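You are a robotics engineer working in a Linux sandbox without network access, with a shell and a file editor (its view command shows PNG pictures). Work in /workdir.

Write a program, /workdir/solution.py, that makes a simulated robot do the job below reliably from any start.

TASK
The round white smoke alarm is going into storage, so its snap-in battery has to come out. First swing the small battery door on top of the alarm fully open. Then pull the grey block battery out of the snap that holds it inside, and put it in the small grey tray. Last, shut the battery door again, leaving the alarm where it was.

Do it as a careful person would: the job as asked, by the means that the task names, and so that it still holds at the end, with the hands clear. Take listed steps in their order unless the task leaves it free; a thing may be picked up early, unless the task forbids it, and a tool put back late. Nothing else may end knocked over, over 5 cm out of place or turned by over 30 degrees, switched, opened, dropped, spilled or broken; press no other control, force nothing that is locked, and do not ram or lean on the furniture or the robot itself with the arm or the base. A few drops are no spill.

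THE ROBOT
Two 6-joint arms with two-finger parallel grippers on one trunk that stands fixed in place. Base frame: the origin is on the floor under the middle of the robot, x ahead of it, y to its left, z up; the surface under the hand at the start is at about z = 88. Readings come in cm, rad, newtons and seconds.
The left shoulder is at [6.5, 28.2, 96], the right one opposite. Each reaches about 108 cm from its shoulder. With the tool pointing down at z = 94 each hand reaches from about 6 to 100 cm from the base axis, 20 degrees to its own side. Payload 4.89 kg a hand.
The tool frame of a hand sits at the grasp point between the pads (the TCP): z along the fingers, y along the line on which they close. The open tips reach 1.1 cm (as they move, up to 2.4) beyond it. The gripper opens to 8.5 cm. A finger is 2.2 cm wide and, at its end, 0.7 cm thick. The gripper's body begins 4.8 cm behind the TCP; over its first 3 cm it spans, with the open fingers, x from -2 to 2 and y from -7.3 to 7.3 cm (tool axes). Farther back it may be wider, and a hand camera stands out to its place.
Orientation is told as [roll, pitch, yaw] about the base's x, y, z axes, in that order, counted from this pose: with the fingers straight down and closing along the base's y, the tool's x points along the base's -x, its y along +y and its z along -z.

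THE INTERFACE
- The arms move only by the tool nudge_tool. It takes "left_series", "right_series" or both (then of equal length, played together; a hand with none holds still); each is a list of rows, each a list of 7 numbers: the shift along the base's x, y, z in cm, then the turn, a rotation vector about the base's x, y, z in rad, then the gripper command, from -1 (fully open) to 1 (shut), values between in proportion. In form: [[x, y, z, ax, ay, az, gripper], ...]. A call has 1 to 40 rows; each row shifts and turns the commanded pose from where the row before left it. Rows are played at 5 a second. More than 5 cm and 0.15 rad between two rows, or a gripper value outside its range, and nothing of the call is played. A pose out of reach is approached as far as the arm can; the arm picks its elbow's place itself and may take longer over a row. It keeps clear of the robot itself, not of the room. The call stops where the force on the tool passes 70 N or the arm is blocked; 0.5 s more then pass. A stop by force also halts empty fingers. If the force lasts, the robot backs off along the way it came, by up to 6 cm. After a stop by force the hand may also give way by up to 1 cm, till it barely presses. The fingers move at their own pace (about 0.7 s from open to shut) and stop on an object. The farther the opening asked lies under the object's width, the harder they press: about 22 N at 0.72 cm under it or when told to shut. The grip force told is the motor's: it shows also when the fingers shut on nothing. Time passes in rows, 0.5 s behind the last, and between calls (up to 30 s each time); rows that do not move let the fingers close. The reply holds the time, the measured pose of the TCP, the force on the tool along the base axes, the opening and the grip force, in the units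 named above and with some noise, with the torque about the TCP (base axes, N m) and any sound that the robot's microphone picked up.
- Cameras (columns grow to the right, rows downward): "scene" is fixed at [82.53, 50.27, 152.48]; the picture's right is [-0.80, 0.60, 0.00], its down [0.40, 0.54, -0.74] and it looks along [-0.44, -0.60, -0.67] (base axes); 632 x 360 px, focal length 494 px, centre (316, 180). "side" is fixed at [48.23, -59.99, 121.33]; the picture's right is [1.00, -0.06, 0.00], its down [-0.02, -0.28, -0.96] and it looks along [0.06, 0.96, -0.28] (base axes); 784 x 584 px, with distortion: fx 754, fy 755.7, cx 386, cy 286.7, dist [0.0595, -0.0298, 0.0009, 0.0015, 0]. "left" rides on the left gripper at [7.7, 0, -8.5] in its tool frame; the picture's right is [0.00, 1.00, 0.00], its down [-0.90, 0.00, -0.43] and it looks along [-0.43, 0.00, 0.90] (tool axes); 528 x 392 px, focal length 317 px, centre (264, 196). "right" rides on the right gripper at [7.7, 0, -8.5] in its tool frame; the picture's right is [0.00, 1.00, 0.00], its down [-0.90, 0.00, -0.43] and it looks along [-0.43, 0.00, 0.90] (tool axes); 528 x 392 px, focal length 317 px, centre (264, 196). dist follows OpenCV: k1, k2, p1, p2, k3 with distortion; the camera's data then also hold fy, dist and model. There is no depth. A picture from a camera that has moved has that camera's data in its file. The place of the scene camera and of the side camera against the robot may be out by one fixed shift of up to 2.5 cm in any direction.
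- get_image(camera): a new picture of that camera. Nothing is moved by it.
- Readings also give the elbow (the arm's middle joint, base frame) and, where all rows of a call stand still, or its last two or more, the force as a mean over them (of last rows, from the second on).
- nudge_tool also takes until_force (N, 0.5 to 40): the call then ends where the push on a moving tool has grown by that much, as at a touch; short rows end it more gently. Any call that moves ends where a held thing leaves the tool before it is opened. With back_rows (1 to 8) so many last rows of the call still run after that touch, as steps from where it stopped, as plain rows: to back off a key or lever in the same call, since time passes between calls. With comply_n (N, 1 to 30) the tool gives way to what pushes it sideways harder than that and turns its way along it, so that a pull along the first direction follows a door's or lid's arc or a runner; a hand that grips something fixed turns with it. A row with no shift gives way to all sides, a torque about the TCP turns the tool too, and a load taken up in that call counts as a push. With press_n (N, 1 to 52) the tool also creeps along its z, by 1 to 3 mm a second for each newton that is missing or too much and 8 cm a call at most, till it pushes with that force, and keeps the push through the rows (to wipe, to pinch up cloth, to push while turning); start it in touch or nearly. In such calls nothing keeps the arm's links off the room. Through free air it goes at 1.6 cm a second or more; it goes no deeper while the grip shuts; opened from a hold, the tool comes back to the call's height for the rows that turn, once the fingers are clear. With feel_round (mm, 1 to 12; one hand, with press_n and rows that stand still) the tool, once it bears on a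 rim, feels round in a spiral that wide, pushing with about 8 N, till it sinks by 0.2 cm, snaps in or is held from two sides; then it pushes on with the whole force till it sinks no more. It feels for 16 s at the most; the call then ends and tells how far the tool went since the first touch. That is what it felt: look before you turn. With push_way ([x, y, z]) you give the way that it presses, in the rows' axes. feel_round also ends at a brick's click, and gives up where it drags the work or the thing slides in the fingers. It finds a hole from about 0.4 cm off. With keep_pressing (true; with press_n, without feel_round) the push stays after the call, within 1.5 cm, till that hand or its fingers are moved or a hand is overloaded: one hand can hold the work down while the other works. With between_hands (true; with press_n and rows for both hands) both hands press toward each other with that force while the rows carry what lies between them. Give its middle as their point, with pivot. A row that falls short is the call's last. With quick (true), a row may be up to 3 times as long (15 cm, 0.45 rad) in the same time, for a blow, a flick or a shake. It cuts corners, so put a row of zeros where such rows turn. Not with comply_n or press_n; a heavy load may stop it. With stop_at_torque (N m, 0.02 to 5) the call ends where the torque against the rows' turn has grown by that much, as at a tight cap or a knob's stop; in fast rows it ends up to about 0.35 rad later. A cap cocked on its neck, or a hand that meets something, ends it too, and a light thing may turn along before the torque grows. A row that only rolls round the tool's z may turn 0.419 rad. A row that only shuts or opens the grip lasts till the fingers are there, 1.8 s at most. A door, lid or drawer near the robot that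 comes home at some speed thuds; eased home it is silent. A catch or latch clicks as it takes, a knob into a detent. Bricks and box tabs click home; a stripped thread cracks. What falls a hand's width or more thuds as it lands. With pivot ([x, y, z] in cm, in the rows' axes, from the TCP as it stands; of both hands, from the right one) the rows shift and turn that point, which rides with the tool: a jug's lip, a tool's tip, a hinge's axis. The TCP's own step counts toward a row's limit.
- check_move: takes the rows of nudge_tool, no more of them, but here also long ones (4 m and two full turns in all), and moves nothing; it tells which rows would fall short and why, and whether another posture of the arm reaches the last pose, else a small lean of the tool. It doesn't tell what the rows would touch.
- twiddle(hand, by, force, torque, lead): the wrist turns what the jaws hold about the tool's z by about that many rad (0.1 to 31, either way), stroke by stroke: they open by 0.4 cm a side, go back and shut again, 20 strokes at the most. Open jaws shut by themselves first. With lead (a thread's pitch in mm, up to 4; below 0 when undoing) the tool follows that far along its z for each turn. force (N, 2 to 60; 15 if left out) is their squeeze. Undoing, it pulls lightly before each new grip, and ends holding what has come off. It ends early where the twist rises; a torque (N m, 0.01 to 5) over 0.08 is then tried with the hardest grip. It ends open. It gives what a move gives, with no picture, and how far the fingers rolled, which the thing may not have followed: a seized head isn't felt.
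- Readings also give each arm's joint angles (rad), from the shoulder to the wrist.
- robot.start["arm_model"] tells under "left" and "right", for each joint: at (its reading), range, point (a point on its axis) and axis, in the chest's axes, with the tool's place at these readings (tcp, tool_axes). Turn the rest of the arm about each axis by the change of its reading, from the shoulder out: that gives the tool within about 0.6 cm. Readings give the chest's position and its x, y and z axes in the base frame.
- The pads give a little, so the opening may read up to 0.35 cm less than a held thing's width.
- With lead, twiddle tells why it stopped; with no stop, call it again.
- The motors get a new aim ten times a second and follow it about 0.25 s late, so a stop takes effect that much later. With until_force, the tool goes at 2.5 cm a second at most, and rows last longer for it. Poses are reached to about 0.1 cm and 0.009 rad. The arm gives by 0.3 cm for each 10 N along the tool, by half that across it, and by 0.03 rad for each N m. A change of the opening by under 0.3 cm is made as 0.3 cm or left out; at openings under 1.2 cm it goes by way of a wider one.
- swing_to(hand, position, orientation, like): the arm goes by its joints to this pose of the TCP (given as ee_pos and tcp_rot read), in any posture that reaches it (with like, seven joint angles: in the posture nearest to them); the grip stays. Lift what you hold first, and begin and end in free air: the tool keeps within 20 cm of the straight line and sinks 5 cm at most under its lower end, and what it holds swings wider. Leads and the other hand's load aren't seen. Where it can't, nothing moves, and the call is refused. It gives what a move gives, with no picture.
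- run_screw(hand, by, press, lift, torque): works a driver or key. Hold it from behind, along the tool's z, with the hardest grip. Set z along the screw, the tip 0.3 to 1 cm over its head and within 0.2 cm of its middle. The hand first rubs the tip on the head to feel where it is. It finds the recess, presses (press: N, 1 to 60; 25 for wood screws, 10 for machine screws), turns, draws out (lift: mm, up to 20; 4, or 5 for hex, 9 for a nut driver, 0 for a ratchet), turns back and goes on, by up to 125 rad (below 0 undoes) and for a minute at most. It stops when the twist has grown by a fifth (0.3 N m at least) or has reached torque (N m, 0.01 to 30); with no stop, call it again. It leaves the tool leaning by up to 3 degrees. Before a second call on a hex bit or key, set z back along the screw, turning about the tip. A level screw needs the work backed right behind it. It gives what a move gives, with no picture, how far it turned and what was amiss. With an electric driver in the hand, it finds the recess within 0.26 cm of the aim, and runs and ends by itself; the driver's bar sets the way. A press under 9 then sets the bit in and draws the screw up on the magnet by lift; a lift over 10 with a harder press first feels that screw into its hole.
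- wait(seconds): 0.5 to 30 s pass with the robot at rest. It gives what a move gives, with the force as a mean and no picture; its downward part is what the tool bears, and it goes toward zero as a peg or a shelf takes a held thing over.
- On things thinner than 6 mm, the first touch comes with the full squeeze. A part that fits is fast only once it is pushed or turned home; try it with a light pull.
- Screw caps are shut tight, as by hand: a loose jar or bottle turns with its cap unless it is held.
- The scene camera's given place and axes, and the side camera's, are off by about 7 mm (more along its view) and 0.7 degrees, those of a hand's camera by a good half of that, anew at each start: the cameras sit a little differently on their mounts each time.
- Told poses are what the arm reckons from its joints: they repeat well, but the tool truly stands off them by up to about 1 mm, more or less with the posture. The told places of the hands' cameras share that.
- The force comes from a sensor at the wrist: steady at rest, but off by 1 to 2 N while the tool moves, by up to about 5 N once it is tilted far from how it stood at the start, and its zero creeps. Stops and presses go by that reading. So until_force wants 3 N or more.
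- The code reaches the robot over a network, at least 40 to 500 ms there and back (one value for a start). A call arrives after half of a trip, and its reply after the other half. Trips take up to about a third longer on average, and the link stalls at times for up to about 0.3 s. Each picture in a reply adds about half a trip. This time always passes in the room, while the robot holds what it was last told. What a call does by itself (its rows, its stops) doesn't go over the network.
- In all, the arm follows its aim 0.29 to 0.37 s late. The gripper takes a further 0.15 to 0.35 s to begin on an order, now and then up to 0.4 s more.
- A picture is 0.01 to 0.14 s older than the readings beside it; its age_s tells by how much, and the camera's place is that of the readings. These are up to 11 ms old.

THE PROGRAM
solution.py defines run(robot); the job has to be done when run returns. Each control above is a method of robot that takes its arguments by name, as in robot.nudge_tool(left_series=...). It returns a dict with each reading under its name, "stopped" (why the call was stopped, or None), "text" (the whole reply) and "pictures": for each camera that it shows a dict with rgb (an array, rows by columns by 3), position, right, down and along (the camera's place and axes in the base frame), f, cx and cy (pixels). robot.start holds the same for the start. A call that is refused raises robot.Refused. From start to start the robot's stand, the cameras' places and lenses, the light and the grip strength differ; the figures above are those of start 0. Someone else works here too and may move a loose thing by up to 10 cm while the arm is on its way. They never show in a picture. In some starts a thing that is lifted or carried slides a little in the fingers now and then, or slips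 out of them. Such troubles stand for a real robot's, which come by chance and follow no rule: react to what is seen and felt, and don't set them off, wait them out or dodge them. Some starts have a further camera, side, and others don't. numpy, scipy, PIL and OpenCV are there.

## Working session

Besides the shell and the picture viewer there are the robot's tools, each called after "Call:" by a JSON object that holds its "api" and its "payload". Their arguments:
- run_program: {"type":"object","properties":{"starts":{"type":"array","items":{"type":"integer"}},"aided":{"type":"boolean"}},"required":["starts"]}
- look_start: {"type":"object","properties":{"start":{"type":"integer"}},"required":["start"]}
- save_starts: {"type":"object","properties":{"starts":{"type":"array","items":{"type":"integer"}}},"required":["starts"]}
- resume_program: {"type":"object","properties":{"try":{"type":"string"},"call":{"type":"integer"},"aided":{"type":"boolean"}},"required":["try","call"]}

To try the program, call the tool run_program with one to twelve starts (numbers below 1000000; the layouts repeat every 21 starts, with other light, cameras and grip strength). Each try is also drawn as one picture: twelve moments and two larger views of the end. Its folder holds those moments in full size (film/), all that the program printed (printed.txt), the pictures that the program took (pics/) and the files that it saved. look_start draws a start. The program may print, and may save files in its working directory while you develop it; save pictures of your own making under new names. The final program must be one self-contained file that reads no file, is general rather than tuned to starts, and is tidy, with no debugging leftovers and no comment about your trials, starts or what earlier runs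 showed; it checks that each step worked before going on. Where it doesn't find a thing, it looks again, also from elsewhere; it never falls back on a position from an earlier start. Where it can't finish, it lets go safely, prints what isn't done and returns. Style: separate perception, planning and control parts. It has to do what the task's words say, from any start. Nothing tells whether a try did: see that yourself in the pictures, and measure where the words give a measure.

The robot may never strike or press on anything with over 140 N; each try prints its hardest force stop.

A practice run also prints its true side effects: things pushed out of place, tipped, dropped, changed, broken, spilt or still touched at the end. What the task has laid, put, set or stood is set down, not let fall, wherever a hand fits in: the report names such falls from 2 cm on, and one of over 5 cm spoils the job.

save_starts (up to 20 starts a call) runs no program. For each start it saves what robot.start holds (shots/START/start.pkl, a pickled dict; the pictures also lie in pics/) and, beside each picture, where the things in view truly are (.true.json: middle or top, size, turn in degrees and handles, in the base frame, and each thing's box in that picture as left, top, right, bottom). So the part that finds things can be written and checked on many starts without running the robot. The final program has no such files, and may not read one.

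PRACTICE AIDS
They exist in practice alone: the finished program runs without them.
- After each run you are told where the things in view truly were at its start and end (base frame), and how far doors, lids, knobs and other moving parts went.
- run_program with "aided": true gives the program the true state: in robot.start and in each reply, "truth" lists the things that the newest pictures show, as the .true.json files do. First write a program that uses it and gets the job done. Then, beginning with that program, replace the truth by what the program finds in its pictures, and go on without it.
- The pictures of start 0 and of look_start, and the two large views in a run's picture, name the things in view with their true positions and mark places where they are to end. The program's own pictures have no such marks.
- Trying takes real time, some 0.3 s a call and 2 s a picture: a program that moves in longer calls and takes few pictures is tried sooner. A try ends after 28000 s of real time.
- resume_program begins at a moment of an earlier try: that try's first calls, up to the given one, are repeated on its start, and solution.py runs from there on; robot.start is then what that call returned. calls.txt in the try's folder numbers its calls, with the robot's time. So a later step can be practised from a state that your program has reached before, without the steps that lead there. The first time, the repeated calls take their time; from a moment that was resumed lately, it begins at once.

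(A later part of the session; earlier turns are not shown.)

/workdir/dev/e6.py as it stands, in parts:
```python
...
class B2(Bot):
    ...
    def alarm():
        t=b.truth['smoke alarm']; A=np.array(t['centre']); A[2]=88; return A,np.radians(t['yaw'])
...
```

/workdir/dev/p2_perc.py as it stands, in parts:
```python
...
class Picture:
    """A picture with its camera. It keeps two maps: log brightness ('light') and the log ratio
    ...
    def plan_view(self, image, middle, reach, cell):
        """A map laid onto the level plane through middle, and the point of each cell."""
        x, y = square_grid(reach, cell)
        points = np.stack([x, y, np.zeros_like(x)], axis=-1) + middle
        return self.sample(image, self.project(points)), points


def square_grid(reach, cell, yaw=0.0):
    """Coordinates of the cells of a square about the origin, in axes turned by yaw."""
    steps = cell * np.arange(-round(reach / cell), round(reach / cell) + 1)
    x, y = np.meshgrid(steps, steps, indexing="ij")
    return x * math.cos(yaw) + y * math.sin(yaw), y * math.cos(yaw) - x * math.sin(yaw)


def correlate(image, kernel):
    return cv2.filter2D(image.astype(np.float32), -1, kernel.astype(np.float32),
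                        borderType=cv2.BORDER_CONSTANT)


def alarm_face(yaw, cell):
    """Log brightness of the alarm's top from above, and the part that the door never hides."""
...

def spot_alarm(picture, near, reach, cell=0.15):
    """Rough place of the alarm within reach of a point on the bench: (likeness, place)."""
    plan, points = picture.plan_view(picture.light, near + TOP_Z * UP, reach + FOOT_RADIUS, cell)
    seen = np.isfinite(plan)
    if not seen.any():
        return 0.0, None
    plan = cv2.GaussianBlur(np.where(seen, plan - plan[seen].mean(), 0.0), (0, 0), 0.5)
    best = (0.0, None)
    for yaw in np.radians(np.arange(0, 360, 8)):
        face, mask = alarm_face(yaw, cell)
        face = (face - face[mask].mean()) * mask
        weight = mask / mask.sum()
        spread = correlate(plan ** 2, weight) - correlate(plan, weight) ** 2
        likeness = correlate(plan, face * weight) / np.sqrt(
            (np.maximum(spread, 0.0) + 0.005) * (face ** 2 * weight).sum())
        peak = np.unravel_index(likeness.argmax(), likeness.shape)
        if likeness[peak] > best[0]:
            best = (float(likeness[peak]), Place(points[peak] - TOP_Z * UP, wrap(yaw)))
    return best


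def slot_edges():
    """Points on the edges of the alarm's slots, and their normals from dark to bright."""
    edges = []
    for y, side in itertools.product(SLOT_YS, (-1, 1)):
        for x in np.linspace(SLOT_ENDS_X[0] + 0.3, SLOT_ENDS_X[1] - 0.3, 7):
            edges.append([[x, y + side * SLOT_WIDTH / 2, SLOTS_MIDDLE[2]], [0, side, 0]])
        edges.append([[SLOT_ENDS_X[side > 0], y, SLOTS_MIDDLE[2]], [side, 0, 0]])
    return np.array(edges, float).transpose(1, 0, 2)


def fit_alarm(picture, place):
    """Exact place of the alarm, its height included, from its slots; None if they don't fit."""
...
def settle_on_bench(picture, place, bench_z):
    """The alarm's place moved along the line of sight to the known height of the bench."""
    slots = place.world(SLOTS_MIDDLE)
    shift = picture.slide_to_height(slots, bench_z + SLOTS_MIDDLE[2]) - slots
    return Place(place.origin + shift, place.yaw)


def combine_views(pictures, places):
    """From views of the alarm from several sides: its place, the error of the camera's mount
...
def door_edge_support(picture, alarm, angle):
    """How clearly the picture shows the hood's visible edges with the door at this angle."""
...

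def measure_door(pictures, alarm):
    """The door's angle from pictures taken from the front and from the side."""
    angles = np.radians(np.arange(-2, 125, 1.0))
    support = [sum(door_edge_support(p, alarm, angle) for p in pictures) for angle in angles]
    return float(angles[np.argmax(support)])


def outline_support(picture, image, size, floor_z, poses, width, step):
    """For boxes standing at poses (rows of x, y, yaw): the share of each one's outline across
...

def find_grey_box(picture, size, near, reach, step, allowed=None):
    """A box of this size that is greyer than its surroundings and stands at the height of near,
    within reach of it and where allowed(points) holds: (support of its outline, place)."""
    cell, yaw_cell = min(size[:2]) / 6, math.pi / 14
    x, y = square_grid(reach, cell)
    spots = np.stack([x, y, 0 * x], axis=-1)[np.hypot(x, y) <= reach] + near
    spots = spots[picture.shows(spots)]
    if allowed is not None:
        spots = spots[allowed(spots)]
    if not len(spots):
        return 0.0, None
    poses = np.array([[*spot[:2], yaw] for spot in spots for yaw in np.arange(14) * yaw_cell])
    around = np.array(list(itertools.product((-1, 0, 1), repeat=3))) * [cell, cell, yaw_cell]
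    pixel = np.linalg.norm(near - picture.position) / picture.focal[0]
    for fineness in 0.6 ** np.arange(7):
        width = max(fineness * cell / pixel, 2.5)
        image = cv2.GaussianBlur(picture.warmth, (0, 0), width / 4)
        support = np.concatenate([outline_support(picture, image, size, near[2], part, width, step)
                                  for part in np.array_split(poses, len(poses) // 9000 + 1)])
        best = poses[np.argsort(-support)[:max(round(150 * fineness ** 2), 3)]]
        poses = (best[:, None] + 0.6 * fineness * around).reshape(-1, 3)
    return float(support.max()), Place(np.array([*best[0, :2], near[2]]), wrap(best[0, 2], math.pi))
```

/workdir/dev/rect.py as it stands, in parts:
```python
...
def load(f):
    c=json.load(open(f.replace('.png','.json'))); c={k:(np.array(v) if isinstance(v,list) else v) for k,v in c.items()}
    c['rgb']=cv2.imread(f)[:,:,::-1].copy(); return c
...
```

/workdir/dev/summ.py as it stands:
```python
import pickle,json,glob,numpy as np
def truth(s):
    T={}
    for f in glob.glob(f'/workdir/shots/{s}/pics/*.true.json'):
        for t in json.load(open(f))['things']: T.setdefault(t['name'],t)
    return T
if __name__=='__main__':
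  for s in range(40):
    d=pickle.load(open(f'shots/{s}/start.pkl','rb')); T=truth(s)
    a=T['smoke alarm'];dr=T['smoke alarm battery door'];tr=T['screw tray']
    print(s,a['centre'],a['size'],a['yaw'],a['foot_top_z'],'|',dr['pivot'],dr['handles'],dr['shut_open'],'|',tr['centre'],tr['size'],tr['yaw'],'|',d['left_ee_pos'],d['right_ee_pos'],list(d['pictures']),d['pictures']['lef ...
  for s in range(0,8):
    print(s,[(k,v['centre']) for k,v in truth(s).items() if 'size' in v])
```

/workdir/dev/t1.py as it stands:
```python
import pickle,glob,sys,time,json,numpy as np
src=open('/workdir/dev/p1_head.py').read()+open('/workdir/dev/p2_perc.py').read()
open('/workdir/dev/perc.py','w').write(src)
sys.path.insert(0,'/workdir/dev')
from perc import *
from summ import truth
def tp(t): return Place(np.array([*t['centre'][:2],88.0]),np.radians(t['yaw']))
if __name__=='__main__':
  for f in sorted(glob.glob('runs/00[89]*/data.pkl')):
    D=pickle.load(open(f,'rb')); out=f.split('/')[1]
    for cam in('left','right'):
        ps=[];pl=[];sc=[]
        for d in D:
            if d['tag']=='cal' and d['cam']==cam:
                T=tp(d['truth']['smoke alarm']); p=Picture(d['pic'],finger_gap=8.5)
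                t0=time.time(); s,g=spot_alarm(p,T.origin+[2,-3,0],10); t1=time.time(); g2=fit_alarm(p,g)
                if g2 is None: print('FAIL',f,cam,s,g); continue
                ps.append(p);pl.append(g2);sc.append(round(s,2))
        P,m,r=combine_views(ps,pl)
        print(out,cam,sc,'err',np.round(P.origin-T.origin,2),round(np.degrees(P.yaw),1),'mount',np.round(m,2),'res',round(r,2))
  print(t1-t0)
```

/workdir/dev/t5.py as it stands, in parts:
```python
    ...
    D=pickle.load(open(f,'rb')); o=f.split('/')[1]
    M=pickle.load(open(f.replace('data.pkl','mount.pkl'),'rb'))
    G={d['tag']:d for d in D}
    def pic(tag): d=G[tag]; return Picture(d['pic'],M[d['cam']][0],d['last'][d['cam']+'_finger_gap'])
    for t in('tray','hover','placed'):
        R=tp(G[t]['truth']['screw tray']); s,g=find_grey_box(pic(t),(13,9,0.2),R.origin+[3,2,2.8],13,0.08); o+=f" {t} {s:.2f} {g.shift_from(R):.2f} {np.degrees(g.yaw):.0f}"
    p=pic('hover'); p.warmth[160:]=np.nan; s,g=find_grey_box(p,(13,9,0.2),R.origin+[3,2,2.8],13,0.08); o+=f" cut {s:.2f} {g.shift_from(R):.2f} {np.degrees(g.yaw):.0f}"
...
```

```bash
cd /workdir && cat > dev/p1_head.py <<'EOF'
"""Open a smoke alarm's battery door, move the battery to the tray and shut the door again.

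The left hand works the door and holds the alarm down; the right hand moves the battery.
Lengths are in cm, angles in rad, forces in N.
"""
import itertools
import math
from dataclasses import dataclass

import cv2
import numpy as np
from scipy.optimize import least_squares
from scipy.spatial.transform import Rotation

# ======================================================================================
# Shapes
# ======================================================================================

UP = np.array([0.0, 0.0, 1.0])
WORK_MIDDLE, WORK_REACH = np.array([65.0, 0.0, 88.0]), 35.0

# The alarm's frame has its origin under the alarm's middle and x toward the door's hinge.
FOOT_RADIUS, TOP_RADIUS, TOP_Z = 6.6, 5.9, 3.2
SLOT_ENDS_X, SLOT_YS, SLOT_WIDTH = (-4.6, -2.4), -1.0 + 0.8 * np.arange(6), 0.3
SLOTS_MIDDLE = np.array([-3.5, 1.0, TOP_Z + 0.05])
LAMP_XY, LAMP_RADIUS = (-0.5, 2.5), 0.45
KEY_XY, KEY_RADIUS, KEY_TOP_Z = (-1.2, -3.4), 1.1, 4.0
SEAT = np.array([2.4, 0.0, TOP_Z])
HINGE = np.array([4.2, 0.0, 5.2])
HINGE_WALL_LOW, HINGE_WALL_HIGH = np.array([3.9, -2.8, TOP_Z]), np.array([4.5, 2.8, 5.2])

# The door is a hood over the battery; this is its box, from the hinge, when it is shut.
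HOOD_LOW, HOOD_HIGH = np.array([-3.55, -3.1, -2.05]), np.array([0.0, 3.1, 0.1])
DOOR_WIDTH, DOOR_OPEN = 6.2, math.radians(120)

BATTERY_FLAT = (2.6, 4.6, 1.7)
BATTERY_WAYS_TO_LIE = (BATTERY_FLAT, (1.7, 4.6, 2.6), (1.7, 2.6, 4.6))
TRAY_HALF, TRAY_HEIGHT, TRAY_WALL = np.array([6.5, 4.5]), 3.0, 0.3

FULL_GAP, FINGER_WIDTH, FINGER_THICKNESS = 8.5, 2.2, 0.7
CAMERA_IN_TOOL, CAMERA_SIGHT = np.array([7.7, 0.0, -8.5]), np.array([-0.43, 0.0, 0.903])
TOOL_DOWN = np.diag([-1.0, 1.0, -1.0])


def turn(axes, angles):
    """Rotation matrix for turns about fixed axes, such as turn('y', 0.3)."""
    return Rotation.from_euler(axes, angles).as_matrix()


def wrap(angle, period=2 * math.pi):
    return (angle + period / 2) % period - period / 2


def box_edges(low, high):
    corners = np.array(list(itertools.product(*zip(low, high))), float)
    return [(a, b) for a, b in itertools.combinations(corners, 2) if (a == b).sum() == 2]


@dataclass(frozen=True)
class Place:
    """Where an upright thing stands: the middle of its foot and its turn about the vertical."""
    origin: np.ndarray
    yaw: float

    def world(self, points):
        return np.asarray(points, float) @ turn("z", self.yaw).T + self.origin

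    def local(self, points):
        return (np.asarray(points, float) - self.origin) @ turn("z", self.yaw)

    def distance(self, points):
        """Level distance of points from the thing's middle."""
        return np.linalg.norm((points - self.origin)[..., :2], axis=-1)

    def agrees_with(self, other, shift, angle):
        return self.distance(other.origin) < shift and abs(wrap(self.yaw - other.yaw)) < angle


@dataclass(frozen=True)
class Battery:
    """The battery as it lies: its place, its extent along that place's axes, and on what."""
    place: Place
    size: tuple
    ground: str


EOF
python - <<'EOF'
s=open('dev/p2_perc.py').read()
a=s.index('def spot_alarm'); b=s.index('def slot_edges')
s=s[:a]+'''def level_plan(picture, image, middle, reach, cell):
    """A plan view of a map, less its mean, with zero where the picture doesn't reach."""
    plan, points = picture.plan_view(image, middle, reach, cell)
    seen = np.isfinite(plan)
    return np.where(seen, plan - np.nansum(plan) / max(seen.sum(), 1), 0.0), points


def spot_alarm(picture, near, reach, cell=0.15):
    """Rough place of the alarm within reach of a point on the bench: (likeness, place)."""
    area = (near + TOP_Z * UP, reach + FOOT_RADIUS, cell)
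    whiteness, points = level_plan(picture, picture.light - picture.warmth, *area)
    radius = np.hypot(*square_grid(FOOT_RADIUS + 3, cell))
    disc, ring = radius < TOP_RADIUS - 1, np.abs(radius - FOOT_RADIUS - 2) < 1
    white_disc = np.clip(correlate(whiteness, disc / disc.sum() - ring / ring.sum()) / 0.4, 0, 1)
    plan = cv2.GaussianBlur(level_plan(picture, picture.light, *area)[0], (0, 0), 0.5)
    best = (0.0, None)
    for yaw in np.radians(np.arange(0, 360, 8)):
        face, mask = alarm_face(yaw, cell)
        face = (face - face[mask].mean()) * mask
        weight = mask / mask.sum()
        spread = correlate(plan ** 2, weight) - correlate(plan, weight) ** 2
        likeness = white_disc * correlate(plan, face * weight) / np.sqrt(
            (np.maximum(spread, 0.0) + 0.005) * (face ** 2 * weight).sum())
        peak = np.unravel_index(likeness.argmax(), likeness.shape)
        if likeness[peak] > best[0]:
            best = (float(likeness[peak]), Place(points[peak] - TOP_Z * UP, wrap(yaw)))
    return best


'''+s[b:]
s=s.replace('''def measure_door(pictures, alarm):
    """The door's angle from pictures taken from the front and from the side."""
    angles = np.radians(np.arange(-2, 125, 1.0))
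    support = [sum(door_edge_support(p, alarm, angle) for p in pictures) for angle in angles]
''','''def measure_door(sightings):
    """The door's angle from pairs of a picture and the alarm's place in it."""
    angles = np.radians(np.arange(-2, 125, 1.0))
    support = [sum(door_edge_support(*pair, angle) for pair in sightings) for angle in angles]
''')
s=s.replace('''def find_grey_box(picture, size, near, reach, step, allowed=None):
    """A box of this size that is greyer than its surroundings and stands at the height of near,
    within reach of it and where allowed(points) holds: (support of its outline, place)."""''','''def find_box(picture, image, step, size, near, reach, allowed=None):
    """A box of this size over which a map is low. It stands at the height of near, within reach
    of it and where allowed(points) holds. Gives (support of its outline, place)."""''')
s=s.replace('''        image = cv2.GaussianBlur(picture.warmth, (0, 0), width / 4)
        support = np.concatenate([outline_support(picture, image, size''','''        soft = cv2.GaussianBlur(image, (0, 0), width / 4)
        support = np.concatenate([outline_support(picture, soft, size''')
s+='''

def spot_tray(picture, near, reach):
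    """The tray, by its rim, within reach of a point on the bench: (support, place)."""
    under_rim = (TRAY_HEIGHT - TRAY_WALL) * UP
    support, rim = find_box(picture, picture.warmth, 0.08, (*2 * TRAY_HALF, TRAY_WALL),
                            near + under_rim, reach)
    return support, rim and Place(rim.origin - under_rim, rim.yaw)


def spot_battery(picture, alarm, tray, near, reach):
    """The battery in the tray, on the alarm or on the bench near a point: (support, battery)."""
    def beyond_tray(points):
        return (np.abs(tray.local(points)[:, :2]) - TRAY_HALF).max(axis=1)

    def on_alarm(points):
        off_key = np.linalg.norm(alarm.local(points)[:, :2] - KEY_XY, axis=1) > KEY_RADIUS + 0.4
        return (alarm.distance(points) < TOP_RADIUS) & off_key

    def on_bench(points):
        return (alarm.distance(points) > FOOT_RADIUS + 0.5) & (beyond_tray(points) > 0.5)

    grounds = (("tray", TRAY_WALL, picture.warmth, 0.06, lambda points: beyond_tray(points) < -0.8),
               ("alarm", TOP_Z, picture.warmth + 0.4 * picture.light, 0.1, on_alarm),
               ("bench", 0.0, picture.warmth, 0.15, on_bench))
    best = (0.0, None)
    for (ground, height, *look, allowed), size in itertools.product(grounds, BATTERY_WAYS_TO_LIE):
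        middle = np.array([*near[:2], alarm.origin[2] + height])
        support, place = find_box(picture, *look, size, middle, reach, allowed)
        if support > best[0]:
            best = (support, Battery(place, size, ground))
    return best


'''
open('dev/p2_perc.py','w').write(s)
EOF
sed -i 's/g.shift_from(\([A-Z]\))/g.distance(\1.origin)/g' dev/t*.py
cat > dev/t2.py <<'EOF'
from t1 import *
from multiprocessing import Pool
cv2.setNumThreads(1)
def one(s):
    d=pickle.load(open(f'shots/{s}/start.pkl','rb')); T=truth(s); A=tp(T['smoke alarm']); R=tp(T['screw tray'])
    out=f'{s} '
    for cam in ('scene','left','right'):
        p=Picture(d['pictures'][cam],finger_gap=8.5 if cam in('left','right') else None)
        t0=time.time(); sc,g=spot_alarm(p,WORK_MIDDLE,WORK_REACH); t1=time.time()
        out+=f"| {cam} {sc:.2f} {g.distance(A.origin):.1f} {np.degrees(g.yaw):.0f} "
        sc,g=spot_tray(p,WORK_MIDDLE,WORK_REACH); t2=time.time()
        out+=f"T {sc:.2f} {g.distance(R.origin) if g else -1:.1f} "
    return out+f' {t1-t0:.1f} {t2-t1:.1f}'
if __name__=='__main__':
    with Pool(2) as P:
        for o in P.imap(one,range(40)): print(o,flush=True)
EOF
time python dev/t2.py
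cat > dev/t4.py <<'EOF'
from t1 import *
for f in sorted(glob.glob('runs/00[89]*/data.pkl')):
    D=pickle.load(open(f,'rb')); o=f.split('/')[1]
    M=pickle.load(open(f.replace('data.pkl','mount.pkl'),'rb'))
    G={d['tag']:d for d in D}; G['cal']=[d for d in D if d['tag']=='cal' and d['cam']=='right'][0]
    def pic(tag): d=G[tag]; return Picture(d['pic'],M[d['cam']][0],d['last'][d['cam']+'_finger_gap'])
    t0=time.time()
    for t in('placed','tray','cal','open','empty'):
        A=tp(G[t]['truth']['smoke alarm']); R=tp(G[t]['truth']['screw tray'])
        s,b=spot_battery(pic(t),A,R,R.origin if t in('placed','tray') else A.origin,12)
        o+=f" | {t} {s:.2f} {b.ground} {b.size[2]} {np.round(A.local(b.place.origin)[:2],1)}"
    print(o,f'{time.time()-t0:.1f}',flush=True)
EOF
python dev/t4.py
```

```text
0 | scene 0.56 2.8 0 T 0.96 3.1 | left 0.53 0.5 0 T 0.49 20.6 | right 0.21 7.4 -112 T 0.97 0.1  2.4 0.1
1 | scene 0.63 0.7 0 T 0.99 0.8 | left 0.34 7.6 -104 T 0.65 38.0 | right 0.22 35.1 80 T 0.95 0.2  2.5 0.1
2 | scene 0.59 1.8 0 T 0.87 1.8 | left 0.19 8.7 -168 T 0.54 35.4 | right 0.31 5.5 8 T 0.95 0.5  2.3 0.1
3 | scene 0.76 2.2 0 T 0.85 2.1 | left 0.56 0.7 0 T 0.63 18.6 | right 0.39 0.6 0 T 0.96 0.8  2.5 0.1
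4 | scene 0.63 1.7 0 T 0.83 2.0 | left 0.16 16.6 152 T 0.64 35.5 | right 0.36 45.2 -112 T 0.92 0.1  2.3 0.1
5 | scene 0.67 1.7 0 T 0.92 1.4 | left 0.27 6.8 160 T 0.53 34.2 | right 0.21 50.8 16 T 0.92 0.5  2.4 0.2
6 | scene 0.39 1.1 0 T 0.83 1.1 | left 0.35 5.8 -128 T 0.67 37.2 | right 0.40 44.6 -112 T 0.90 0.2  2.5 0.1
7 | scene 0.71 1.9 0 T 0.97 2.6 | left 0.18 18.5 80 T 0.37 45.7 | right 0.19 27.5 -112 T 0.90 0.8  2.5 0.1
8 | scene 0.66 2.8 0 T 0.90 2.8 | left 0.31 9.7 64 T 0.52 34.3 | right 0.32 0.2 0 T 0.96 0.1  2.4 0.2
9 | scene 0.65 1.0 0 T 0.84 0.6 | left 0.53 0.4 0 T 0.57 18.4 | right 0.28 0.4 0 T 0.98 0.4  2.3 0.2
10 | scene 0.78 1.1 0 T 0.90 0.7 | left 0.15 7.7 88 T 0.60 19.2 | right 0.19 32.1 -8 T 0.89 0.7  2.5 0.2
11 | scene 0.78 1.5 0 T 0.89 1.7 | left 0.31 4.3 8 T 0.63 36.8 | right 0.35 0.9 -8 T 0.94 0.5  2.5 0.1
12 | scene 0.72 2.8 0 T 0.91 2.7 | left 0.39 0.9 -104 T 0.59 19.9 | right 0.36 0.2 0 T 0.97 0.2  2.3 0.1
13 | scene 0.50 2.4 0 T 0.93 2.8 | left 0.20 11.2 56 T 0.49 36.9 | right 0.33 34.2 72 T 0.84 0.2  2.3 0.1
14 | scene 0.75 2.0 0 T 0.86 1.5 | left 0.38 0.9 0 T 0.68 36.0 | right 0.25 34.2 64 T 0.97 0.4  2.3 0.2
15 | scene 0.50 1.9 0 T 0.97 1.4 | left 0.20 11.4 80 T 0.56 43.1 | right 0.24 28.2 -104 T 0.94 0.7  2.3 0.1
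16 | scene 0.73 2.6 0 T 0.85 2.0 | left 0.23 11.1 72 T 0.51 34.5 | right 0.32 6.7 8 T 0.96 0.5  2.3 0.1
17 | scene 0.55 2.3 0 T 0.89 1.6 | left 0.21 13.5 88 T 0.62 34.1 | right 0.28 0.2 -8 T 0.93 0.4  2.3 0.1
18 | scene 0.55 1.4 0 T 0.88 0.8 | left 0.50 0.5 0 T 0.74 39.7 | right 0.22 34.7 80 T 0.96 0.7  2.2 0.1
19 | scene 0.66 0.5 0 T 0.95 0.8 | left 0.29 4.2 160 T 0.59 34.7 | right 0.32 45.4 -24 T 0.90 0.4  2.2 0.1
20 | scene 0.68 2.5 0 T 0.90 1.8 | left 0.32 3.4 16 T 0.82 40.4 | right 0.25 34.5 64 T 0.96 0.2  2.2 0.1
21 | scene 0.45 1.3 0 T 0.97 1.6 | left 0.43 0.3 0 T 0.80 39.8 | right 0.51 0.7 0 T 0.98 0.4  2.1 0.1
22 | scene 0.59 0.9 0 T 0.90 1.4 | left 0.56 0.4 0 T 0.66 37.2 | right 0.34 46.0 -24 T 0.93 0.4  2.5 0.1
23 | scene 0.66 2.5 0 T 0.96 2.2 | left 0.32 10.6 64 T 0.43 37.4 | right 0.21 34.6 56 T 0.97 0.4  2.5 0.1
24 | scene 0.68 1.3 0 T 0.85 1.4 | left 0.60 0.1 0 T 0.88 39.3 | right 0.29 0.7 -8 T 0.95 0.9  2.5 0.2
25 | scene 0.60 2.6 0 T 0.96 3.3 | left 0.28 5.3 -168 T 0.60 34.9 | right 0.37 44.1 -104 T 0.91 0.7  2.7 0.1
26 | scene 0.55 1.6 0 T 0.95 1.3 | left 0.39 2.7 -152 T 0.57 19.3 | right 0.25 36.2 80 T 0.93 0.6  2.3 0.1
27 | scene 0.65 2.6 0 T 0.82 2.1 | left 0.53 0.3 0 T 0.63 19.1 | right 0.33 0.4 0 T 0.97 0.3  2.2 0.1
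28 | scene 0.70 3.6 0 T 0.88 3.2 | left 0.20 8.8 88 T 0.72 36.8 | right 0.30 45.1 -24 T 0.94 0.5  2.2 0.1
29 | scene 0.77 2.8 0 T 0.98 2.9 | left 0.63 0.2 0 T 0.77 39.8 | right 0.35 1.0 0 T 0.96 0.6  2.3 0.1
30 | scene 0.57 1.7 0 T 0.93 1.8 | left 0.53 0.4 0 T 0.51 18.3 | right 0.52 0.3 0 T 0.97 0.4  2.3 0.1
31 | scene 0.54 1.7 0 T 0.96 1.9 | left 0.22 27.2 8 T 0.51 20.8 | right 0.32 34.8 72 T 0.95 0.6  2.5 0.1
32 | scene 0.57 1.5 0 T 0.96 1.5 | left 0.36 0.2 0 T 0.69 37.2 | right 0.30 0.3 0 T 0.98 0.3  2.4 0.1
33 | scene 0.62 1.7 0 T 0.91 1.9 | left 0.51 0.6 0 T 0.50 20.0 | right 0.26 35.0 64 T 0.96 0.6  2.3 0.1
34 | scene 0.38 1.0 0 T 0.92 1.2 | left 0.17 44.2 0 T 0.57 41.5 | right 0.25 40.4 8 T 0.90 0.2  2.2 0.1
35 | scene 0.51 2.5 0 T 0.95 2.5 | left 0.62 1.3 0 T 0.47 18.4 | right 0.30 6.4 32 T 0.98 0.4  2.0 0.1
36 | scene 0.46 2.2 0 T 0.95 1.5 | left 0.43 0.3 0 T 0.63 20.3 | right 0.26 34.4 64 T 0.93 0.4  2.3 0.2
37 | scene 0.60 4.3 0 T 0.78 3.9 | left 0.38 7.5 -176 T 0.59 36.9 | right 0.28 6.9 16 T 0.93 1.0  2.4 0.2
38 | scene 0.66 2.4 0 T 0.94 3.0 | left 0.32 4.8 0 T 0.56 17.8 | right 0.25 5.7 8 T 0.96 0.7  2.3 0.1
39 | scene 0.74 2.1 0 T 0.87 2.5 | left 0.44 0.6 0 T 0.90 39.2 | right 0.27 0.8 -8 T 0.95 0.6  2.4 0.1
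008_start1 | placed 0.99 tray 1.7 [ -6.1 -18.2] | tray 0.58 tray 4.6 [-11.9 -21.1] | cal 0.75 alarm 2.6 [2.9 0.2] | open 0.72 alarm 2.6 [1.9 0.1] | empty 0.56 bench 2.6 [11.4  3.9] 8.2
008_start2 | placed 0.97 tray 1.7 [ -6. -18.] | tray 0.58 tray 1.7 [ -1.1 -14.8] | cal 0.71 alarm 1.7 [2.4 0.3] | open 0.79 alarm 1.7 [2.3 0.4] | empty 0.59 alarm 4.6 [ 4.8 -2.1] 7.6
008_start3 | placed 0.93 tray 1.7 [ -5.9 -18.1] | tray 0.61 tray 4.6 [-11.4 -21.5] | cal 0.67 alarm 1.7 [2.3 0.2] | open 0.75 alarm 1.7 [2.6 0.2] | empty 0.60 alarm 4.6 [ 4.7 -1.5] 8.1
009_start10 | placed 0.97 tray 1.7 [ -6.5 -18.1] | tray 0.60 tray 4.6 [ -2.  -14.9] | cal 0.72 alarm 1.7 [2.4 0.3] | open 0.77 alarm 1.7 [2.4 0.2] | empty 0.57 alarm 4.6 [ 4.7 -2.1] 8.4
009_start11 | placed 0.96 tray 1.7 [ -5.9 -18.4] | tray 0.57 tray 4.6 [-11.6 -21.3] | cal 0.71 alarm 2.6 [2.9 0.2] | open 0.76 alarm 1.7 [ 2.3 -0. ] | empty 0.57 bench 4.6 [10.3  3. ] 8.6
009_start4 | placed 0.93 tray 1.7 [ -5.9 -17.9] | tray 0.58 tray 4.6 [-11.7 -20.9] | cal 0.66 alarm 4.6 [ 1.8 -0.5] | open 0.69 alarm 1.7 [2.3 0.3] | empty 0.58 bench 4.6 [10.4  3.2] 8.7
009_start5 | placed 0.93 tray 1.7 [ -6.1 -18. ] | tray 0.58 tray 4.6 [-11.7 -15. ] | cal 0.82 alarm 2.6 [2.9 0.3] | open 0.76 alarm 1.7 [2.3 0.3] | empty 0.60 bench 4.6 [10.4 -3.3] 8.5
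009_start6 | placed 0.96 tray 1.7 [ -6.  -18.1] | tray 0.63 tray 4.6 [-11.1 -21.6] | cal 0.79 alarm 2.6 [ 3.  -0.3] | open 0.75 alarm 1.7 [2.3 0.2] | empty 0.59 bench 4.6 [10.4 -3.2] 8.7
009_start7 | placed 0.85 tray 1.7 [ -6.  -18.1] | tray 0.58 tray 4.6 [-11.5 -21.2] | cal 0.77 alarm 1.7 [2.7 0.3] | open 0.78 alarm 1.7 [2.5 0.2] | empty 0.58 alarm 4.6 [ 4.8 -1.5] 8.7
009_start8 | placed 0.94 tray 1.7 [ -6.  -18.1] | tray 0.58 tray 4.6 [-11.8 -15.1] | cal 0.69 alarm 4.6 [ 1.6 -0.6] | open 0.78 alarm 1.7 [2.5 0.2] | empty 0.60 alarm 4.6 [ 4.9 -2.2] 8.9
009_start9 | placed 0.96 tray 1.7 [ -6.1 -18.2] | tray 0.58 tray 4.6 [-11.9 -15. ] | cal 0.70 alarm 1.7 [2.2 0.3] | open 0.82 alarm 1.7 [2.1 0.4] | empty 0.66 alarm 2.6 [2.4 0. ] 7.9
real	2m30.783s
user	4m55.688s
sys	0m1.647s
```

```bash
cd /workdir && cat > dev/p3_plan.py <<'EOF'
# ======================================================================================
# Planning
# ======================================================================================

DOOR_PAD_SPOT = np.array([-2.4, 0.0, -0.5])  # from the hinge, with the door shut
DOOR_STROKE, DOOR_LEAN = math.radians(43), -0.6
SEAT_LEAN, HOLD_DOWN_LEAN = -0.45, -0.96
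CARRY_HEIGHT = 5.9  # of the fingertips: clear of the test key and the tray's rim, and no higher
GRIP_MARGIN = 1.6


@dataclass(frozen=True)
class Pose:
    """Place and axes of a hand's grasp point."""
    position: np.ndarray
    axes: np.ndarray

    def shifted(self, shift):
        return Pose(self.position + shift, self.axes)

    def drawn_back(self, distance):
        return self.shifted(-distance * self.axes[:, 2])

    def within(self, place):
        """This pose, given in a thing's own frame, in the base frame."""
        return Pose(place.world(self.position), turn("z", place.yaw) @ self.axes)


def tool_axes(pitch=0.0, yaw=0.0, roll=0.0):
    return turn("xyz", [roll, pitch, yaw]) @ TOOL_DOWN


PARKED = {"left": Pose(np.array([50.0, 32.0, 120.0]), TOOL_DOWN),
          "right": Pose(np.array([48.0, -22.0, 120.0]), TOOL_DOWN)}


def tip_reach(gap):
    """How far the fingertips stand beyond the grasp point at this opening."""
    return float(np.interp(gap, [0.0, 4.6, 6.2, FULL_GAP], [2.4, 2.2, 1.9, 1.1]))


def tips_at(point, axes, gap):
    return Pose(np.asarray(point, float), axes).drawn_back(tip_reach(gap))


def view_of(target, distance, pitch, yaw):
    """The pose in which the hand's camera has the target in the middle of its picture."""
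    axes = tool_axes(pitch, yaw)
    return Pose(target - axes @ (distance * CAMERA_SIGHT + CAMERA_IN_TOOL), axes)


def bench_views():
    """High views that between them cover the working area."""
    spots = ((0, 0), (-8, 20), (-8, -20), (15, -15), (15, 15), (-15, 0))
    return [view_of(WORK_MIDDLE + [x, y, 0], 48, 0.2, 0.0) for x, y in spots]


@dataclass(frozen=True)
class Grasp:
    """A way of holding the battery, with the fingertips this high over its foot."""
    foot: np.ndarray
    tip_height: float
    pitch: float
    yaw: float
    width: float

    def pose(self, foot, yaw):
        """The hand's pose with the battery's foot at this point, lying as when it was taken."""
        return tips_at(foot + self.tip_height * UP, tool_axes(self.pitch, yaw), self.width)

    @property
    def pick(self):
        return self.pose(self.foot, self.yaw)


def door_strokes(alarm, start, end):
    """Arcs about the hinge that take the door from one angle to another, a new grip for each.
    The hand leans away from the hinge at the lower end of each, so that it stays within reach."""
    stops = np.linspace(start, end, max(math.ceil(abs(end - start) / DOOR_STROKE), 1) + 1)
    strokes = []
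    for first, last in zip(stops, stops[1:]):
        stroke = []
        for angle in np.linspace(first, last, 9):
            axes = tool_axes(DOOR_LEAN + angle - min(first, last))
            pads = Pose(HINGE + turn("y", angle) @ DOOR_PAD_SPOT, axes)
            stroke.append(pads.drawn_back(tip_reach(DOOR_WIDTH) - 0.5).within(alarm))
        strokes.append(stroke)
    return strokes


def door_press(alarm):
    """Shut fingertips on the front part of the shut door."""
    return tips_at(HINGE + [-2.6, 0.0, HOOD_HIGH[2]], TOOL_DOWN, 0.0).within(alarm)


def hold_down(alarm):
    """Shut fingertips on the alarm's top, on the side away from the test key, and the way there."""
    axes = tool_axes(roll=HOLD_DOWN_LEAN)
    touch = tips_at([-1.2, 4.3, TOP_Z], axes, 0.0).shifted(-FINGER_THICKNESS * axes[:, 1])
    way = [touch.shifted(offset).within(alarm) for offset in ([0, 10, 8], [0, 2, 1.6], [0, 0, 0.8])]
    return touch.within(alarm), way


def seat_grasp(alarm):
    """The seated battery by its ends, with the hand leaning away from the open door."""
    return Grasp(alarm.world(SEAT - [0.3, 0, 0]), 0.75, SEAT_LEAN, alarm.yaw, BATTERY_FLAT[1])


def is_seated(battery, alarm):
    seat = Place(alarm.world(SEAT), alarm.yaw)
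    along_seat = abs(wrap(battery.place.yaw - seat.yaw, math.pi)) < 0.2
    return battery.ground == "alarm" and along_seat and seat.distance(battery.place.origin) < 0.7


def box_distance(points, low, high):
    beyond = np.maximum(low - points, points - high)
    return np.linalg.norm(np.maximum(beyond, 0), axis=1) + np.minimum(beyond.max(axis=1), 0)


def clearance(points, alarm, tray):
    """Least distance of the points from the tray and from the alarm with its door open."""
    local = alarm.local(points)
    radius = np.interp(local[:, 2], [0.0, TOP_Z], [FOOT_RADIUS, TOP_RADIUS])
    from_key = np.linalg.norm(local[:, :2] - KEY_XY, axis=1)
    return float(np.min([
        np.maximum(alarm.distance(points) - radius, local[:, 2] - TOP_Z + 0.4),
        np.maximum(from_key - KEY_RADIUS, local[:, 2] - KEY_TOP_Z),
        box_distance(local, HINGE_WALL_LOW, HINGE_WALL_HIGH),
        box_distance((local - HINGE) @ turn("y", DOOR_OPEN), HOOD_LOW, HOOD_HIGH),
        box_distance(tray.local(points), np.append(-TRAY_HALF, 0), np.append(TRAY_HALF, TRAY_HEIGHT)),
    ]))


def hand_points(pose, gap):
    """Points on the fingers, the gripper's body and the camera at this opening."""
    tip, outer = tip_reach(gap), gap / 2 + FINGER_THICKNESS
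    points = [CAMERA_IN_TOOL + [x, y, 2.0] for x in (-2, 2) for y in (-2.5, 2.5)]
    for z in np.arange(tip, -8.0, -0.5):
        half_span = np.interp(z, [-4.8, tip - 3.0], [7.3, outer])
        half_width = np.interp(z, [-4.8, tip - 3.0], [2.0, FINGER_WIDTH / 2])
        points += [[x, side * y, z] for x in (-half_width, 0, half_width) for side in (-1, 1)
                   for y in np.linspace(gap / 2, half_span, 3)]
    return np.array(points) @ pose.axes.T + pose.position


def loose_grasp(battery, alarm, tray):
    """The plainest grasp of a loose battery that keeps the hand clear of the alarm and the tray."""
    def merit(grasp):
        room = clearance(hand_points(grasp.pick, grasp.width + GRIP_MARGIN), alarm, tray)
        return min(room, 1.0) - 0.2 * abs(grasp.pitch) - 0.1 * abs(grasp.yaw) - 0.02 * grasp.width

    grasps = []
    for quarter, pitch in itertools.product(range(4), (0.0, -0.25, -0.45, 0.25)):
        yaw = wrap(battery.place.yaw + quarter * math.pi / 2)
        tip_height = max(0.3 + FINGER_WIDTH / 2 * abs(math.sin(pitch)), battery.size[2] - 2.0)
        if abs(yaw) < 2.2:
            grasps.append(Grasp(battery.place.origin, tip_height, pitch, yaw,
                                battery.size[1 - quarter % 2]))
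    return max(grasps, key=merit)


def placing_yaw(tray):
    """The hand's turn at which the fingers open along the tray's length."""
    return 0.5 + wrap(tray.yaw + math.pi / 2 - 0.5, math.pi)


def tray_views_while_carrying(tray, gap):
    """Poses in which the camera looks straight down on the tray past the held battery."""
    frame = Place(tray.origin, placing_yaw(tray))
    spots = ([6.2, 0, CARRY_HEIGHT], [8, 0, 15], [10, 0, 27])
    return [tips_at(spot, tool_axes(0.45), gap).within(frame) for spot in spots]


EOF
cat > dev/p4_ctrl.py <<'EOF'
# ======================================================================================
# Control
# ======================================================================================

class Setback(Exception):
    """A step did not go as planned."""


class Hand:
    """One arm with its gripper and its camera."""

    def __init__(self, robot, side):
        self.robot, self.side = robot, side
        self.reply = robot.start
        self.gap_asked = FULL_GAP
        self.mount_error = np.zeros(3)
        self.bench_z = None

    def reading(self, name):
        return self.reply[f"{self.side}_{name}"]

    @property
    def pose(self):
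        roll, pitch, yaw = self.reading("tcp_rot")
        return Pose(np.array(self.reading("ee_pos"), float), tool_axes(pitch, yaw, roll))

    @property
    def gap(self):
        return float(self.reading("finger_gap"))

    def holds(self, width):
        return abs(self.gap - width) < 0.5 and self.reading("finger_force") > 5

    def look(self):
        data = self.robot.get_image(camera=self.side)["pictures"][self.side]
        return Picture(data, self.mount_error, self.gap)

    def play(self, poses, step=3.0, **options):
        """Go through the poses on straight lines and come to rest; gives why it was stopped."""
        command = 1 - 2 * self.gap_asked / FULL_GAP
        rows = []
        for start, end in zip([self.pose, *poses], poses):
            shift = end.position - start.position
            twist = Rotation.from_matrix(end.axes @ start.axes.T).as_rotvec()
            count = math.ceil(max(np.linalg.norm(shift) / step, np.linalg.norm(twist) / 0.14, 1))
            rows += [[*(shift / count).tolist(), *(twist / count).tolist(), command]] * count
        rows += [[0.0] * 6 + [command]] * 2
        for first in range(0, len(rows), 40):
            series = {f"{self.side}_series": rows[first:first + 40]}
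            self.reply = self.robot.nudge_tool(**series, **options)
            if self.reply["stopped"]:
                return self.reply["stopped"]
        return None

    def move(self, *poses, gap=None, step=3.0, exact=True, **options):
        """Move without a stop; if exact, the last pose has to be reached."""
        if gap is not None:
            self.gap_asked = min(gap, FULL_GAP)
        stopped = self.play(poses, step, **options)
        if stopped:
            raise Setback(f"the {self.side} hand was stopped: {stopped}")
        if exact and poses and np.linalg.norm(self.pose.position - poses[-1].position) > 0.6:
            raise Setback(f"the {self.side} hand fell short of its aim")

    def ease_to(self, pose):
        """Move slowly, and end at once if anything is in the way."""
        self.move(pose, step=0.5, until_force=7)

    def touch_down(self, depth, force):
        """Sink by up to depth; tells whether something was touched."""
        return bool(self.play([self.pose.shifted(-depth * UP)], step=0.1, until_force=force))

    def set_gap(self, gap):
        self.move(gap=gap)

    def grip(self, width, gap):
        """Shut the fingers to gap, the last part slowly, on a thing of this width."""
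        self.set_gap(width + 0.3)
        self.set_gap(gap)
        if not self.holds(width):
            raise Setback(f"the {self.side} fingers closed to {self.gap:.1f} cm, not {width:.1f}")

    def withdraw(self):
        """Let go, back out along the fingers and rise clear of everything that is worked on."""
        if self.gap > 0.5 and self.reading("finger_force") > 5:
            self.gap_asked = min(self.gap + GRIP_MARGIN, FULL_GAP)
            self.play([])
        safe_z = WORK_MIDDLE[2] + 14
        if self.pose.position[2] < safe_z:
            out = self.pose.drawn_back(4)
            self.play([out, out.shifted(max(safe_z - out.position[2], 0) * UP)], step=1.5)

    def park(self):
        self.withdraw()
        self.move(PARKED[self.side], gap=FULL_GAP, exact=False)


# ======================================================================================
# The job
# ======================================================================================

class Job:
    """The steps of the task, each with its check, and what is known of where things are."""

    def __init__(self, robot):
        self.robot = robot
        self.left, self.right = Hand(robot, "left"), Hand(robot, "right")
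        self.alarm = self.tray = self.door_angle = None
        self.grasp = None       # how the battery is held, once it is free of the snap
        self.lost_at = None     # where the battery last was in the fingers

    # ---- finding things

    def overviews(self, hand):
        """Pictures of the whole working area: the fixed camera's, then the hand's from on high."""
        hand.park()
        yield Picture(self.robot.get_image(camera="scene")["pictures"]["scene"])
        for view in bench_views():
            hand.move(view, exact=False)
            yield hand.look()

    def search(self, hand, spot, likely, sure):
        """Search the working area, and check each likely find from straight above."""
        for picture in self.overviews(hand):
            score, place = spot(picture, WORK_MIDDLE, WORK_REACH)
            if score > likely:
                hand.move(view_of(place.origin, 42, 0.3, 0.0), exact=False)
                score, place = spot(hand.look(), place.origin, 13)
                if score > sure:
                    return place
        return None

    def search_alarm(self, hand):
        self.alarm = self.search(hand, spot_alarm, 0.3, 0.4)
        if self.alarm is None:
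            raise Setback("the alarm was not found")

    def sight_alarm(self, hand, distance, pitch, yaw):
        """Look at the alarm from close by, following it if it has been moved.
        Gives the picture and the alarm's place as that picture has it."""
        for attempt in range(4):
            aimed_at = self.alarm
            hand.move(view_of(aimed_at.world(TOP_Z * UP), distance, pitch, aimed_at.yaw + yaw),
                      gap=FULL_GAP, exact=False)
            picture = hand.look()
            likeness, rough = spot_alarm(picture, aimed_at.origin, 11)
            place = fit_alarm(picture, rough) if likeness > 0.3 else None
            if place is None:
                if attempt > 0:
                    self.search_alarm(hand)
                distance += 1.5
                continue
            self.alarm = settle_on_bench(picture, place, hand.bench_z or aimed_at.origin[2])
            if self.alarm.agrees_with(aimed_at, 2.5, 0.3):
                return picture, place
        raise Setback("the alarm could not be made out from close by")

    def survey(self, hand):
        """See the alarm from four sides, which gives its place, the height of the bench and the
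        error of this hand's camera mount."""
        if hand.bench_z is not None:
            return
        if self.alarm is None:
            self.search_alarm(hand)
        side = 1 if hand is self.left else -1
        views = ((0.1, 0.0), (-0.2, 0.7 * side), (-0.2, -1.0 * side), (-0.5, 0.0))
        for _ in range(3):
            sightings = [self.sight_alarm(hand, 21, pitch, yaw) for pitch, yaw in views]
            place, mount_error, disagreement = combine_views(*zip(*sightings))
            if disagreement < 0.25:
                self.alarm, hand.mount_error, hand.bench_z = place, mount_error, place.origin[2]
                return
        raise Setback("the views of the alarm do not agree")

    def look_before_reaching(self, hand):
        self.sight_alarm(hand, 20, -0.45, 0.0)

    def look_at_door(self):
        sightings = [self.sight_alarm(self.left, 23, *view) for view in ((-0.4, -1.3), (-0.2, 0.0))]
        angle = measure_door(sightings)
        self.door_angle = (0.0 if angle < math.radians(8)
                           else DOOR_OPEN if angle > DOOR_OPEN - math.radians(8) else angle)

    def look_at_tray(self):
        """Measure the tray from above, with the right hand empty."""
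        for attempt in range(3):
            if self.tray is None or attempt > 0:
                self.tray = self.search(self.right, spot_tray, 0.6, 0.8) or self.tray
            if self.tray is None:
                break
            near = np.array([*self.tray.origin[:2], self.right.bench_z])
            self.right.move(view_of(near, 30, 0.3, 0.0), gap=FULL_GAP, exact=False)
            picture = self.right.look()
            support, tray = spot_tray(picture, near, 13)
            if support > 0.8:
                self.tray = tray
                return picture
        raise Setback("the tray was not found")

    def find_battery(self):
        """The battery that has left the fingers, as seen from straight above; None if unseen."""
        support, battery = spot_battery(self.look_at_tray(), self.alarm, self.tray,
                                        self.tray.origin, 7)
        if support > 0.72 and battery.ground == "tray":
            return battery
        self.sight_alarm(self.right, 24, 0.1, 0.0)
        near = np.array([*self.lost_at[:2], self.right.bench_z])
        for distance, yaw, reach in ((28, 0.0, 11), (28, 1.2, 11), (28, -1.0, 11), (42, 0.0, 20)):
            self.right.move(view_of(near, distance, 0.3, yaw), exact=False)
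            support, battery = spot_battery(self.right.look(), self.alarm, self.tray, near, reach)
            if support > 0.6:
                middle = battery.place.origin
                self.right.move(view_of(middle, 22, 0.3, yaw), exact=False)
                support, battery = spot_battery(self.right.look(), self.alarm, self.tray, middle, 3)
                if support > 0.68:
                    return battery
        return None

    # ---- the door

    def swing_door(self, end):
        """Take the door by its sides and turn it about its hinge to this angle."""
        hand = self.left
        self.look_before_reaching(hand)
        strokes = door_strokes(self.alarm, self.door_angle, end)
        self.door_angle = None
        hand.move(strokes[0][0].drawn_back(6), gap=DOOR_WIDTH + 1.7)
        hand.ease_to(strokes[0][0])
        for stroke in strokes:
            hand.move(stroke[0], step=1.0)
            hand.grip(DOOR_WIDTH, DOOR_WIDTH - 0.45)
            hand.move(*stroke[1:])
            hand.set_gap(DOOR_WIDTH + 1.7)
        hand.withdraw()

    def open_door(self):
        self.survey(self.left)
        self.look_at_door()
        if self.door_angle < DOOR_OPEN:
            self.swing_door(DOOR_OPEN + math.radians(3))
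            self.look_at_door()
        if self.door_angle < DOOR_OPEN:
            raise Setback(f"the door stands at {math.degrees(self.door_angle):.0f} degrees")
        self.left.park()

    def shut_door(self):
        hand = self.left
        self.look_at_door()
        if self.door_angle > 0:
            self.swing_door(math.radians(3))
        self.look_before_reaching(hand)
        press = door_press(self.alarm)
        hand.move(press.shifted(4 * UP), gap=0.0)
        hand.ease_to(press.shifted(1.0 * UP))
        touched = hand.touch_down(1.6, force=5)
        standing_proud = hand.pose.position[2] - press.position[2]
        hand.withdraw()
        self.look_at_door()
        if not touched or standing_proud > 0.45 or self.door_angle > 0:
            raise Setback("the door is not shut")
        hand.park()

    # ---- the battery

    def take(self, grasp):
        self.right.move(grasp.pick.drawn_back(5), gap=grasp.width + GRIP_MARGIN)
        self.right.ease_to(grasp.pick)
        self.lost_at = grasp.foot
        self.right.grip(grasp.width, 0.0)

    def pull_from_snap(self):
        """Pull the battery up out of its snap while the left hand holds the alarm down."""
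        left, right = self.left, self.right
        self.look_before_reaching(right)
        grasp = seat_grasp(self.alarm)
        self.take(grasp)
        touch, way = hold_down(self.alarm)
        left.move(way[0], gap=0.0)
        left.move(*way[1:], step=1.5)
        if not left.touch_down(1.4, force=6) or left.pose.position[2] > touch.position[2] + 0.5:
            raise Setback("the left hand did not come to rest on the alarm")
        left.move(left.pose.shifted(-0.25 * UP), step=0.1)
        unloaded = right.reading("ft_force")[2]
        right.move(grasp.pick.shifted(0.8 * UP), step=0.1)
        if not right.holds(grasp.width) or right.reading("ft_force")[2] < min(unloaded, 0) - 4:
            raise Setback("the battery did not come out of its snap")
        self.grasp = grasp
        left.move(*way[:0:-1], way[0], step=1.5)
        left.park()
        clear_of_door = self.alarm.world([-0.6, 0.0, CARRY_HEIGHT - grasp.tip_height])
        self.carry(grasp.pick.shifted(1.2 * UP), grasp.pose(clear_of_door, grasp.yaw), step=0.7)

    def pick_up(self, battery):
        grasp = loose_grasp(battery, self.alarm, self.tray)
        self.right.move(grasp.pick.drawn_back(9))
        self.take(grasp)
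        self.grasp = grasp
        lift = max(self.right.bench_z + CARRY_HEIGHT - grasp.foot[2] - min(grasp.tip_height, 0.8), 1)
        self.carry(grasp.pick.drawn_back(lift / math.cos(grasp.pitch)), step=1.0)

    def carry(self, *poses, step=2.0, **options):
        self.right.move(*poses, step=step, **options)
        if not self.right.holds(self.grasp.width):
            raise Setback("the battery has slipped out of the fingers")

    def lower_and_release(self, floor):
        """Set the held battery down on a point by touch."""
        hand, yaw = self.right, placing_yaw(self.tray)
        down = self.grasp.pose(floor, yaw)
        self.carry(down.shifted((CARRY_HEIGHT - 1.1) * UP))
        self.carry(down.shifted(1.6 * UP), step=0.5, until_force=6)
        if not hand.touch_down(2.6, force=4.5):
            raise Setback("the battery met no floor")
        self.lost_at = floor
        hand.set_gap(self.grasp.width + 1.2)
        self.grasp = None
        hand.move(hand.pose.shifted(7 * UP), step=1.5)

    def set_down_in_tray(self):
        """Look once more where the tray is, then set the battery down in its middle."""
        for view in tray_views_while_carrying(self.tray, self.grasp.width):
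            self.carry(view, exact=False)
            support, tray = spot_tray(self.right.look(), self.tray.origin, 13)
            if support > 0.8:
                self.tray = tray
                self.lower_and_release(tray.world(TRAY_WALL * UP))
                return
        raise Setback("the tray is no longer in sight")

    def move_battery(self):
        self.survey(self.right)
        if self.lost_at is None:
            self.look_at_tray()
            self.pull_from_snap()
        elif self.grasp is None:
            battery = self.find_battery()
            if battery is None or is_seated(battery, self.alarm):
                self.pull_from_snap()
            elif battery.ground != "tray":
                self.pick_up(battery)
        if self.grasp is not None:
            self.set_down_in_tray()
            battery = self.find_battery()
        if battery is None or battery.ground != "tray":
            raise Setback("the battery is not in the tray")
        self.right.park()

    # ---- getting out of trouble

    def regroup(self):
        """Bring the hands to where a step can start afresh; a freed battery stays in the hand."""
        self.left.park()
        if self.grasp is not None:
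            self.right.play([])
            if self.right.holds(self.grasp.width):
                lift = self.right.bench_z + CARRY_HEIGHT + 2.5 - self.right.pose.position[2]
                self.right.play([self.right.pose.drawn_back(max(lift, 0.0))], step=1.0)
                return
            self.grasp, self.lost_at = None, self.right.pose.position
        self.right.park()

    def give_up(self):
        """Set down whatever is held and take both hands away."""
        try:
            if self.grasp is not None:
                self.lower_and_release(self.tray.origin)
        except Setback:
            self.right.touch_down(self.right.pose.position[2] - self.right.bench_z, force=4.5)
        for hand in (self.left, self.right):
            hand.withdraw()

    def persist(self, step, tries):
        """Do a step, starting it afresh after each setback; tells whether it got done."""
        for _ in range(tries):
            try:
                self.regroup()
                step()
                return True
            except (Setback, self.robot.Refused) as setback:
                print(f"Setback: {setback}.")
        return False


def run(robot):
    job = Job(robot)
    steps = (("open the battery door", job.open_door, 4),
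             ("put the battery in the tray", job.move_battery, 7),
             ("shut the battery door", job.shut_door, 4))
    for index, (_, step, tries) in enumerate(steps):
        if not job.persist(step, tries):
            job.give_up()
            print("Not done: " + "; ".join(name for name, _, _ in steps[index:]) + ".")
            return
    print("Done: the battery is in the tray and the door is shut.")
EOF
cat > dev/logwrap.py <<'EOF'


# ---- development wrapper
import pickle as _pk
_run = run
class _Log:
    def __init__(s, r):
        s.r = r; s.start = r.start; s.Refused = r.Refused; s.f = open('log.txt', 'w'); s.n = 0; s.truth = {}; s.pics = []; s.hook = None; s.last = r.start
    def note(s, *a): print(*a, file=s.f, flush=True)
    def _t(s, rep):
        t = rep.get('truth') or []
        for x in (t.get('things', []) if isinstance(t, dict) else t): s.truth[x['name']] = x
    def nudge_tool(s, **k):
        if s.hook: k = s.hook(s, k) or k
        rep = s.r.nudge_tool(**k); s._t(rep); s.n += 1; s.last = rep
        h = 'left' if 'left_series' in k else 'right'
        T = s.truth; g = lambda n, key: T.get(n, {}).get(key)
        s.note(s.n, f"t={rep['time']} {h} p={rep[h+'_ee_pos']} r={rep[h+'_tcp_rot']} F={rep[h+'_ft_force']} gap={rep[h+'_finger_gap']} gf={rep[h+'_finger_force']}",
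               (f"door={g('smoke alarm battery door','now')} A={g('smoke alarm','centre')} {g('smoke alarm','yaw')} {g('smoke alarm','tilt')} B={g('old nine volt battery','centre')} {g('old nine volt battery','yaw')} {g('old nine volt battery','tilt')}" if T else ''),
               [x for x in rep['text'].split('\n') if 'heard' in x] or '', rep['stopped'] or '')
        return rep
    def get_image(s, camera):
        rep = s.r.get_image(camera=camera); s._t(rep); s.n += 1
        s.note(s.n, 'PIC', camera)
        s.pics.append(dict(n=s.n, cam=camera, pic=rep['pictures'][camera], truth=dict(s.truth), gap=s.last.get(camera + '_finger_gap')))
        return rep
def _trace(log):
    def fmt(x):
        if isinstance(x, Place): return f"P({np.round(x.origin,2)},{math.degrees(x.yaw):.1f})"
        if isinstance(x, Battery): return f"B({fmt(x.place)},{x.size},{x.ground})"
        if isinstance(x, tuple): return ' '.join(fmt(y) for y in x)
        if isinstance(x, (float, np.ndarray)): return str(np.round(x, 2))
        return str(x)
    for name in ('spot_alarm', 'fit_alarm', 'combine_views', 'measure_door', 'spot_tray', 'spot_battery', 'loose_grasp'):
        def w(*a, _f=globals()[name], _n=name):
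            r = _f(*a); log.note('   ', _n, fmt(math.degrees(r)) if _n == 'measure_door' else fmt(r)); return r
        globals()[name] = w
def _setup(log): pass
def run(robot):
    log = _Log(robot); _trace(log); _setup(log)
    try: _run(log)
    finally: _pk.dump(log.pics, open('pics.pkl', 'wb'))
EOF
cat > dev/build.sh <<'EOF'
#!/bin/bash
cd /workdir/dev
cat p1_head.py p2_perc.py p3_plan.py p4_ctrl.py > final.py
cat final.py "$@" > ../solution.py
python -c "import ast;ast.parse(open('/workdir/solution.py').read())"
EOF
chmod +x dev/build.sh; dev/build.sh logwrap.py; python -m pyflakes dev/final.py; wc -l solution.py; awk 'length>100' dev/final.py
```

```text
979 solution.py
        box_distance(tray.local(points), np.append(-TRAY_HALF, 0), np.append(TRAY_HALF, TRAY_HEIGHT)),
        lift = max(self.right.bench_z + CARRY_HEIGHT - grasp.foot[2] - min(grasp.tip_height, 0.8), 1)
python3.13: No module named pyflakes
```

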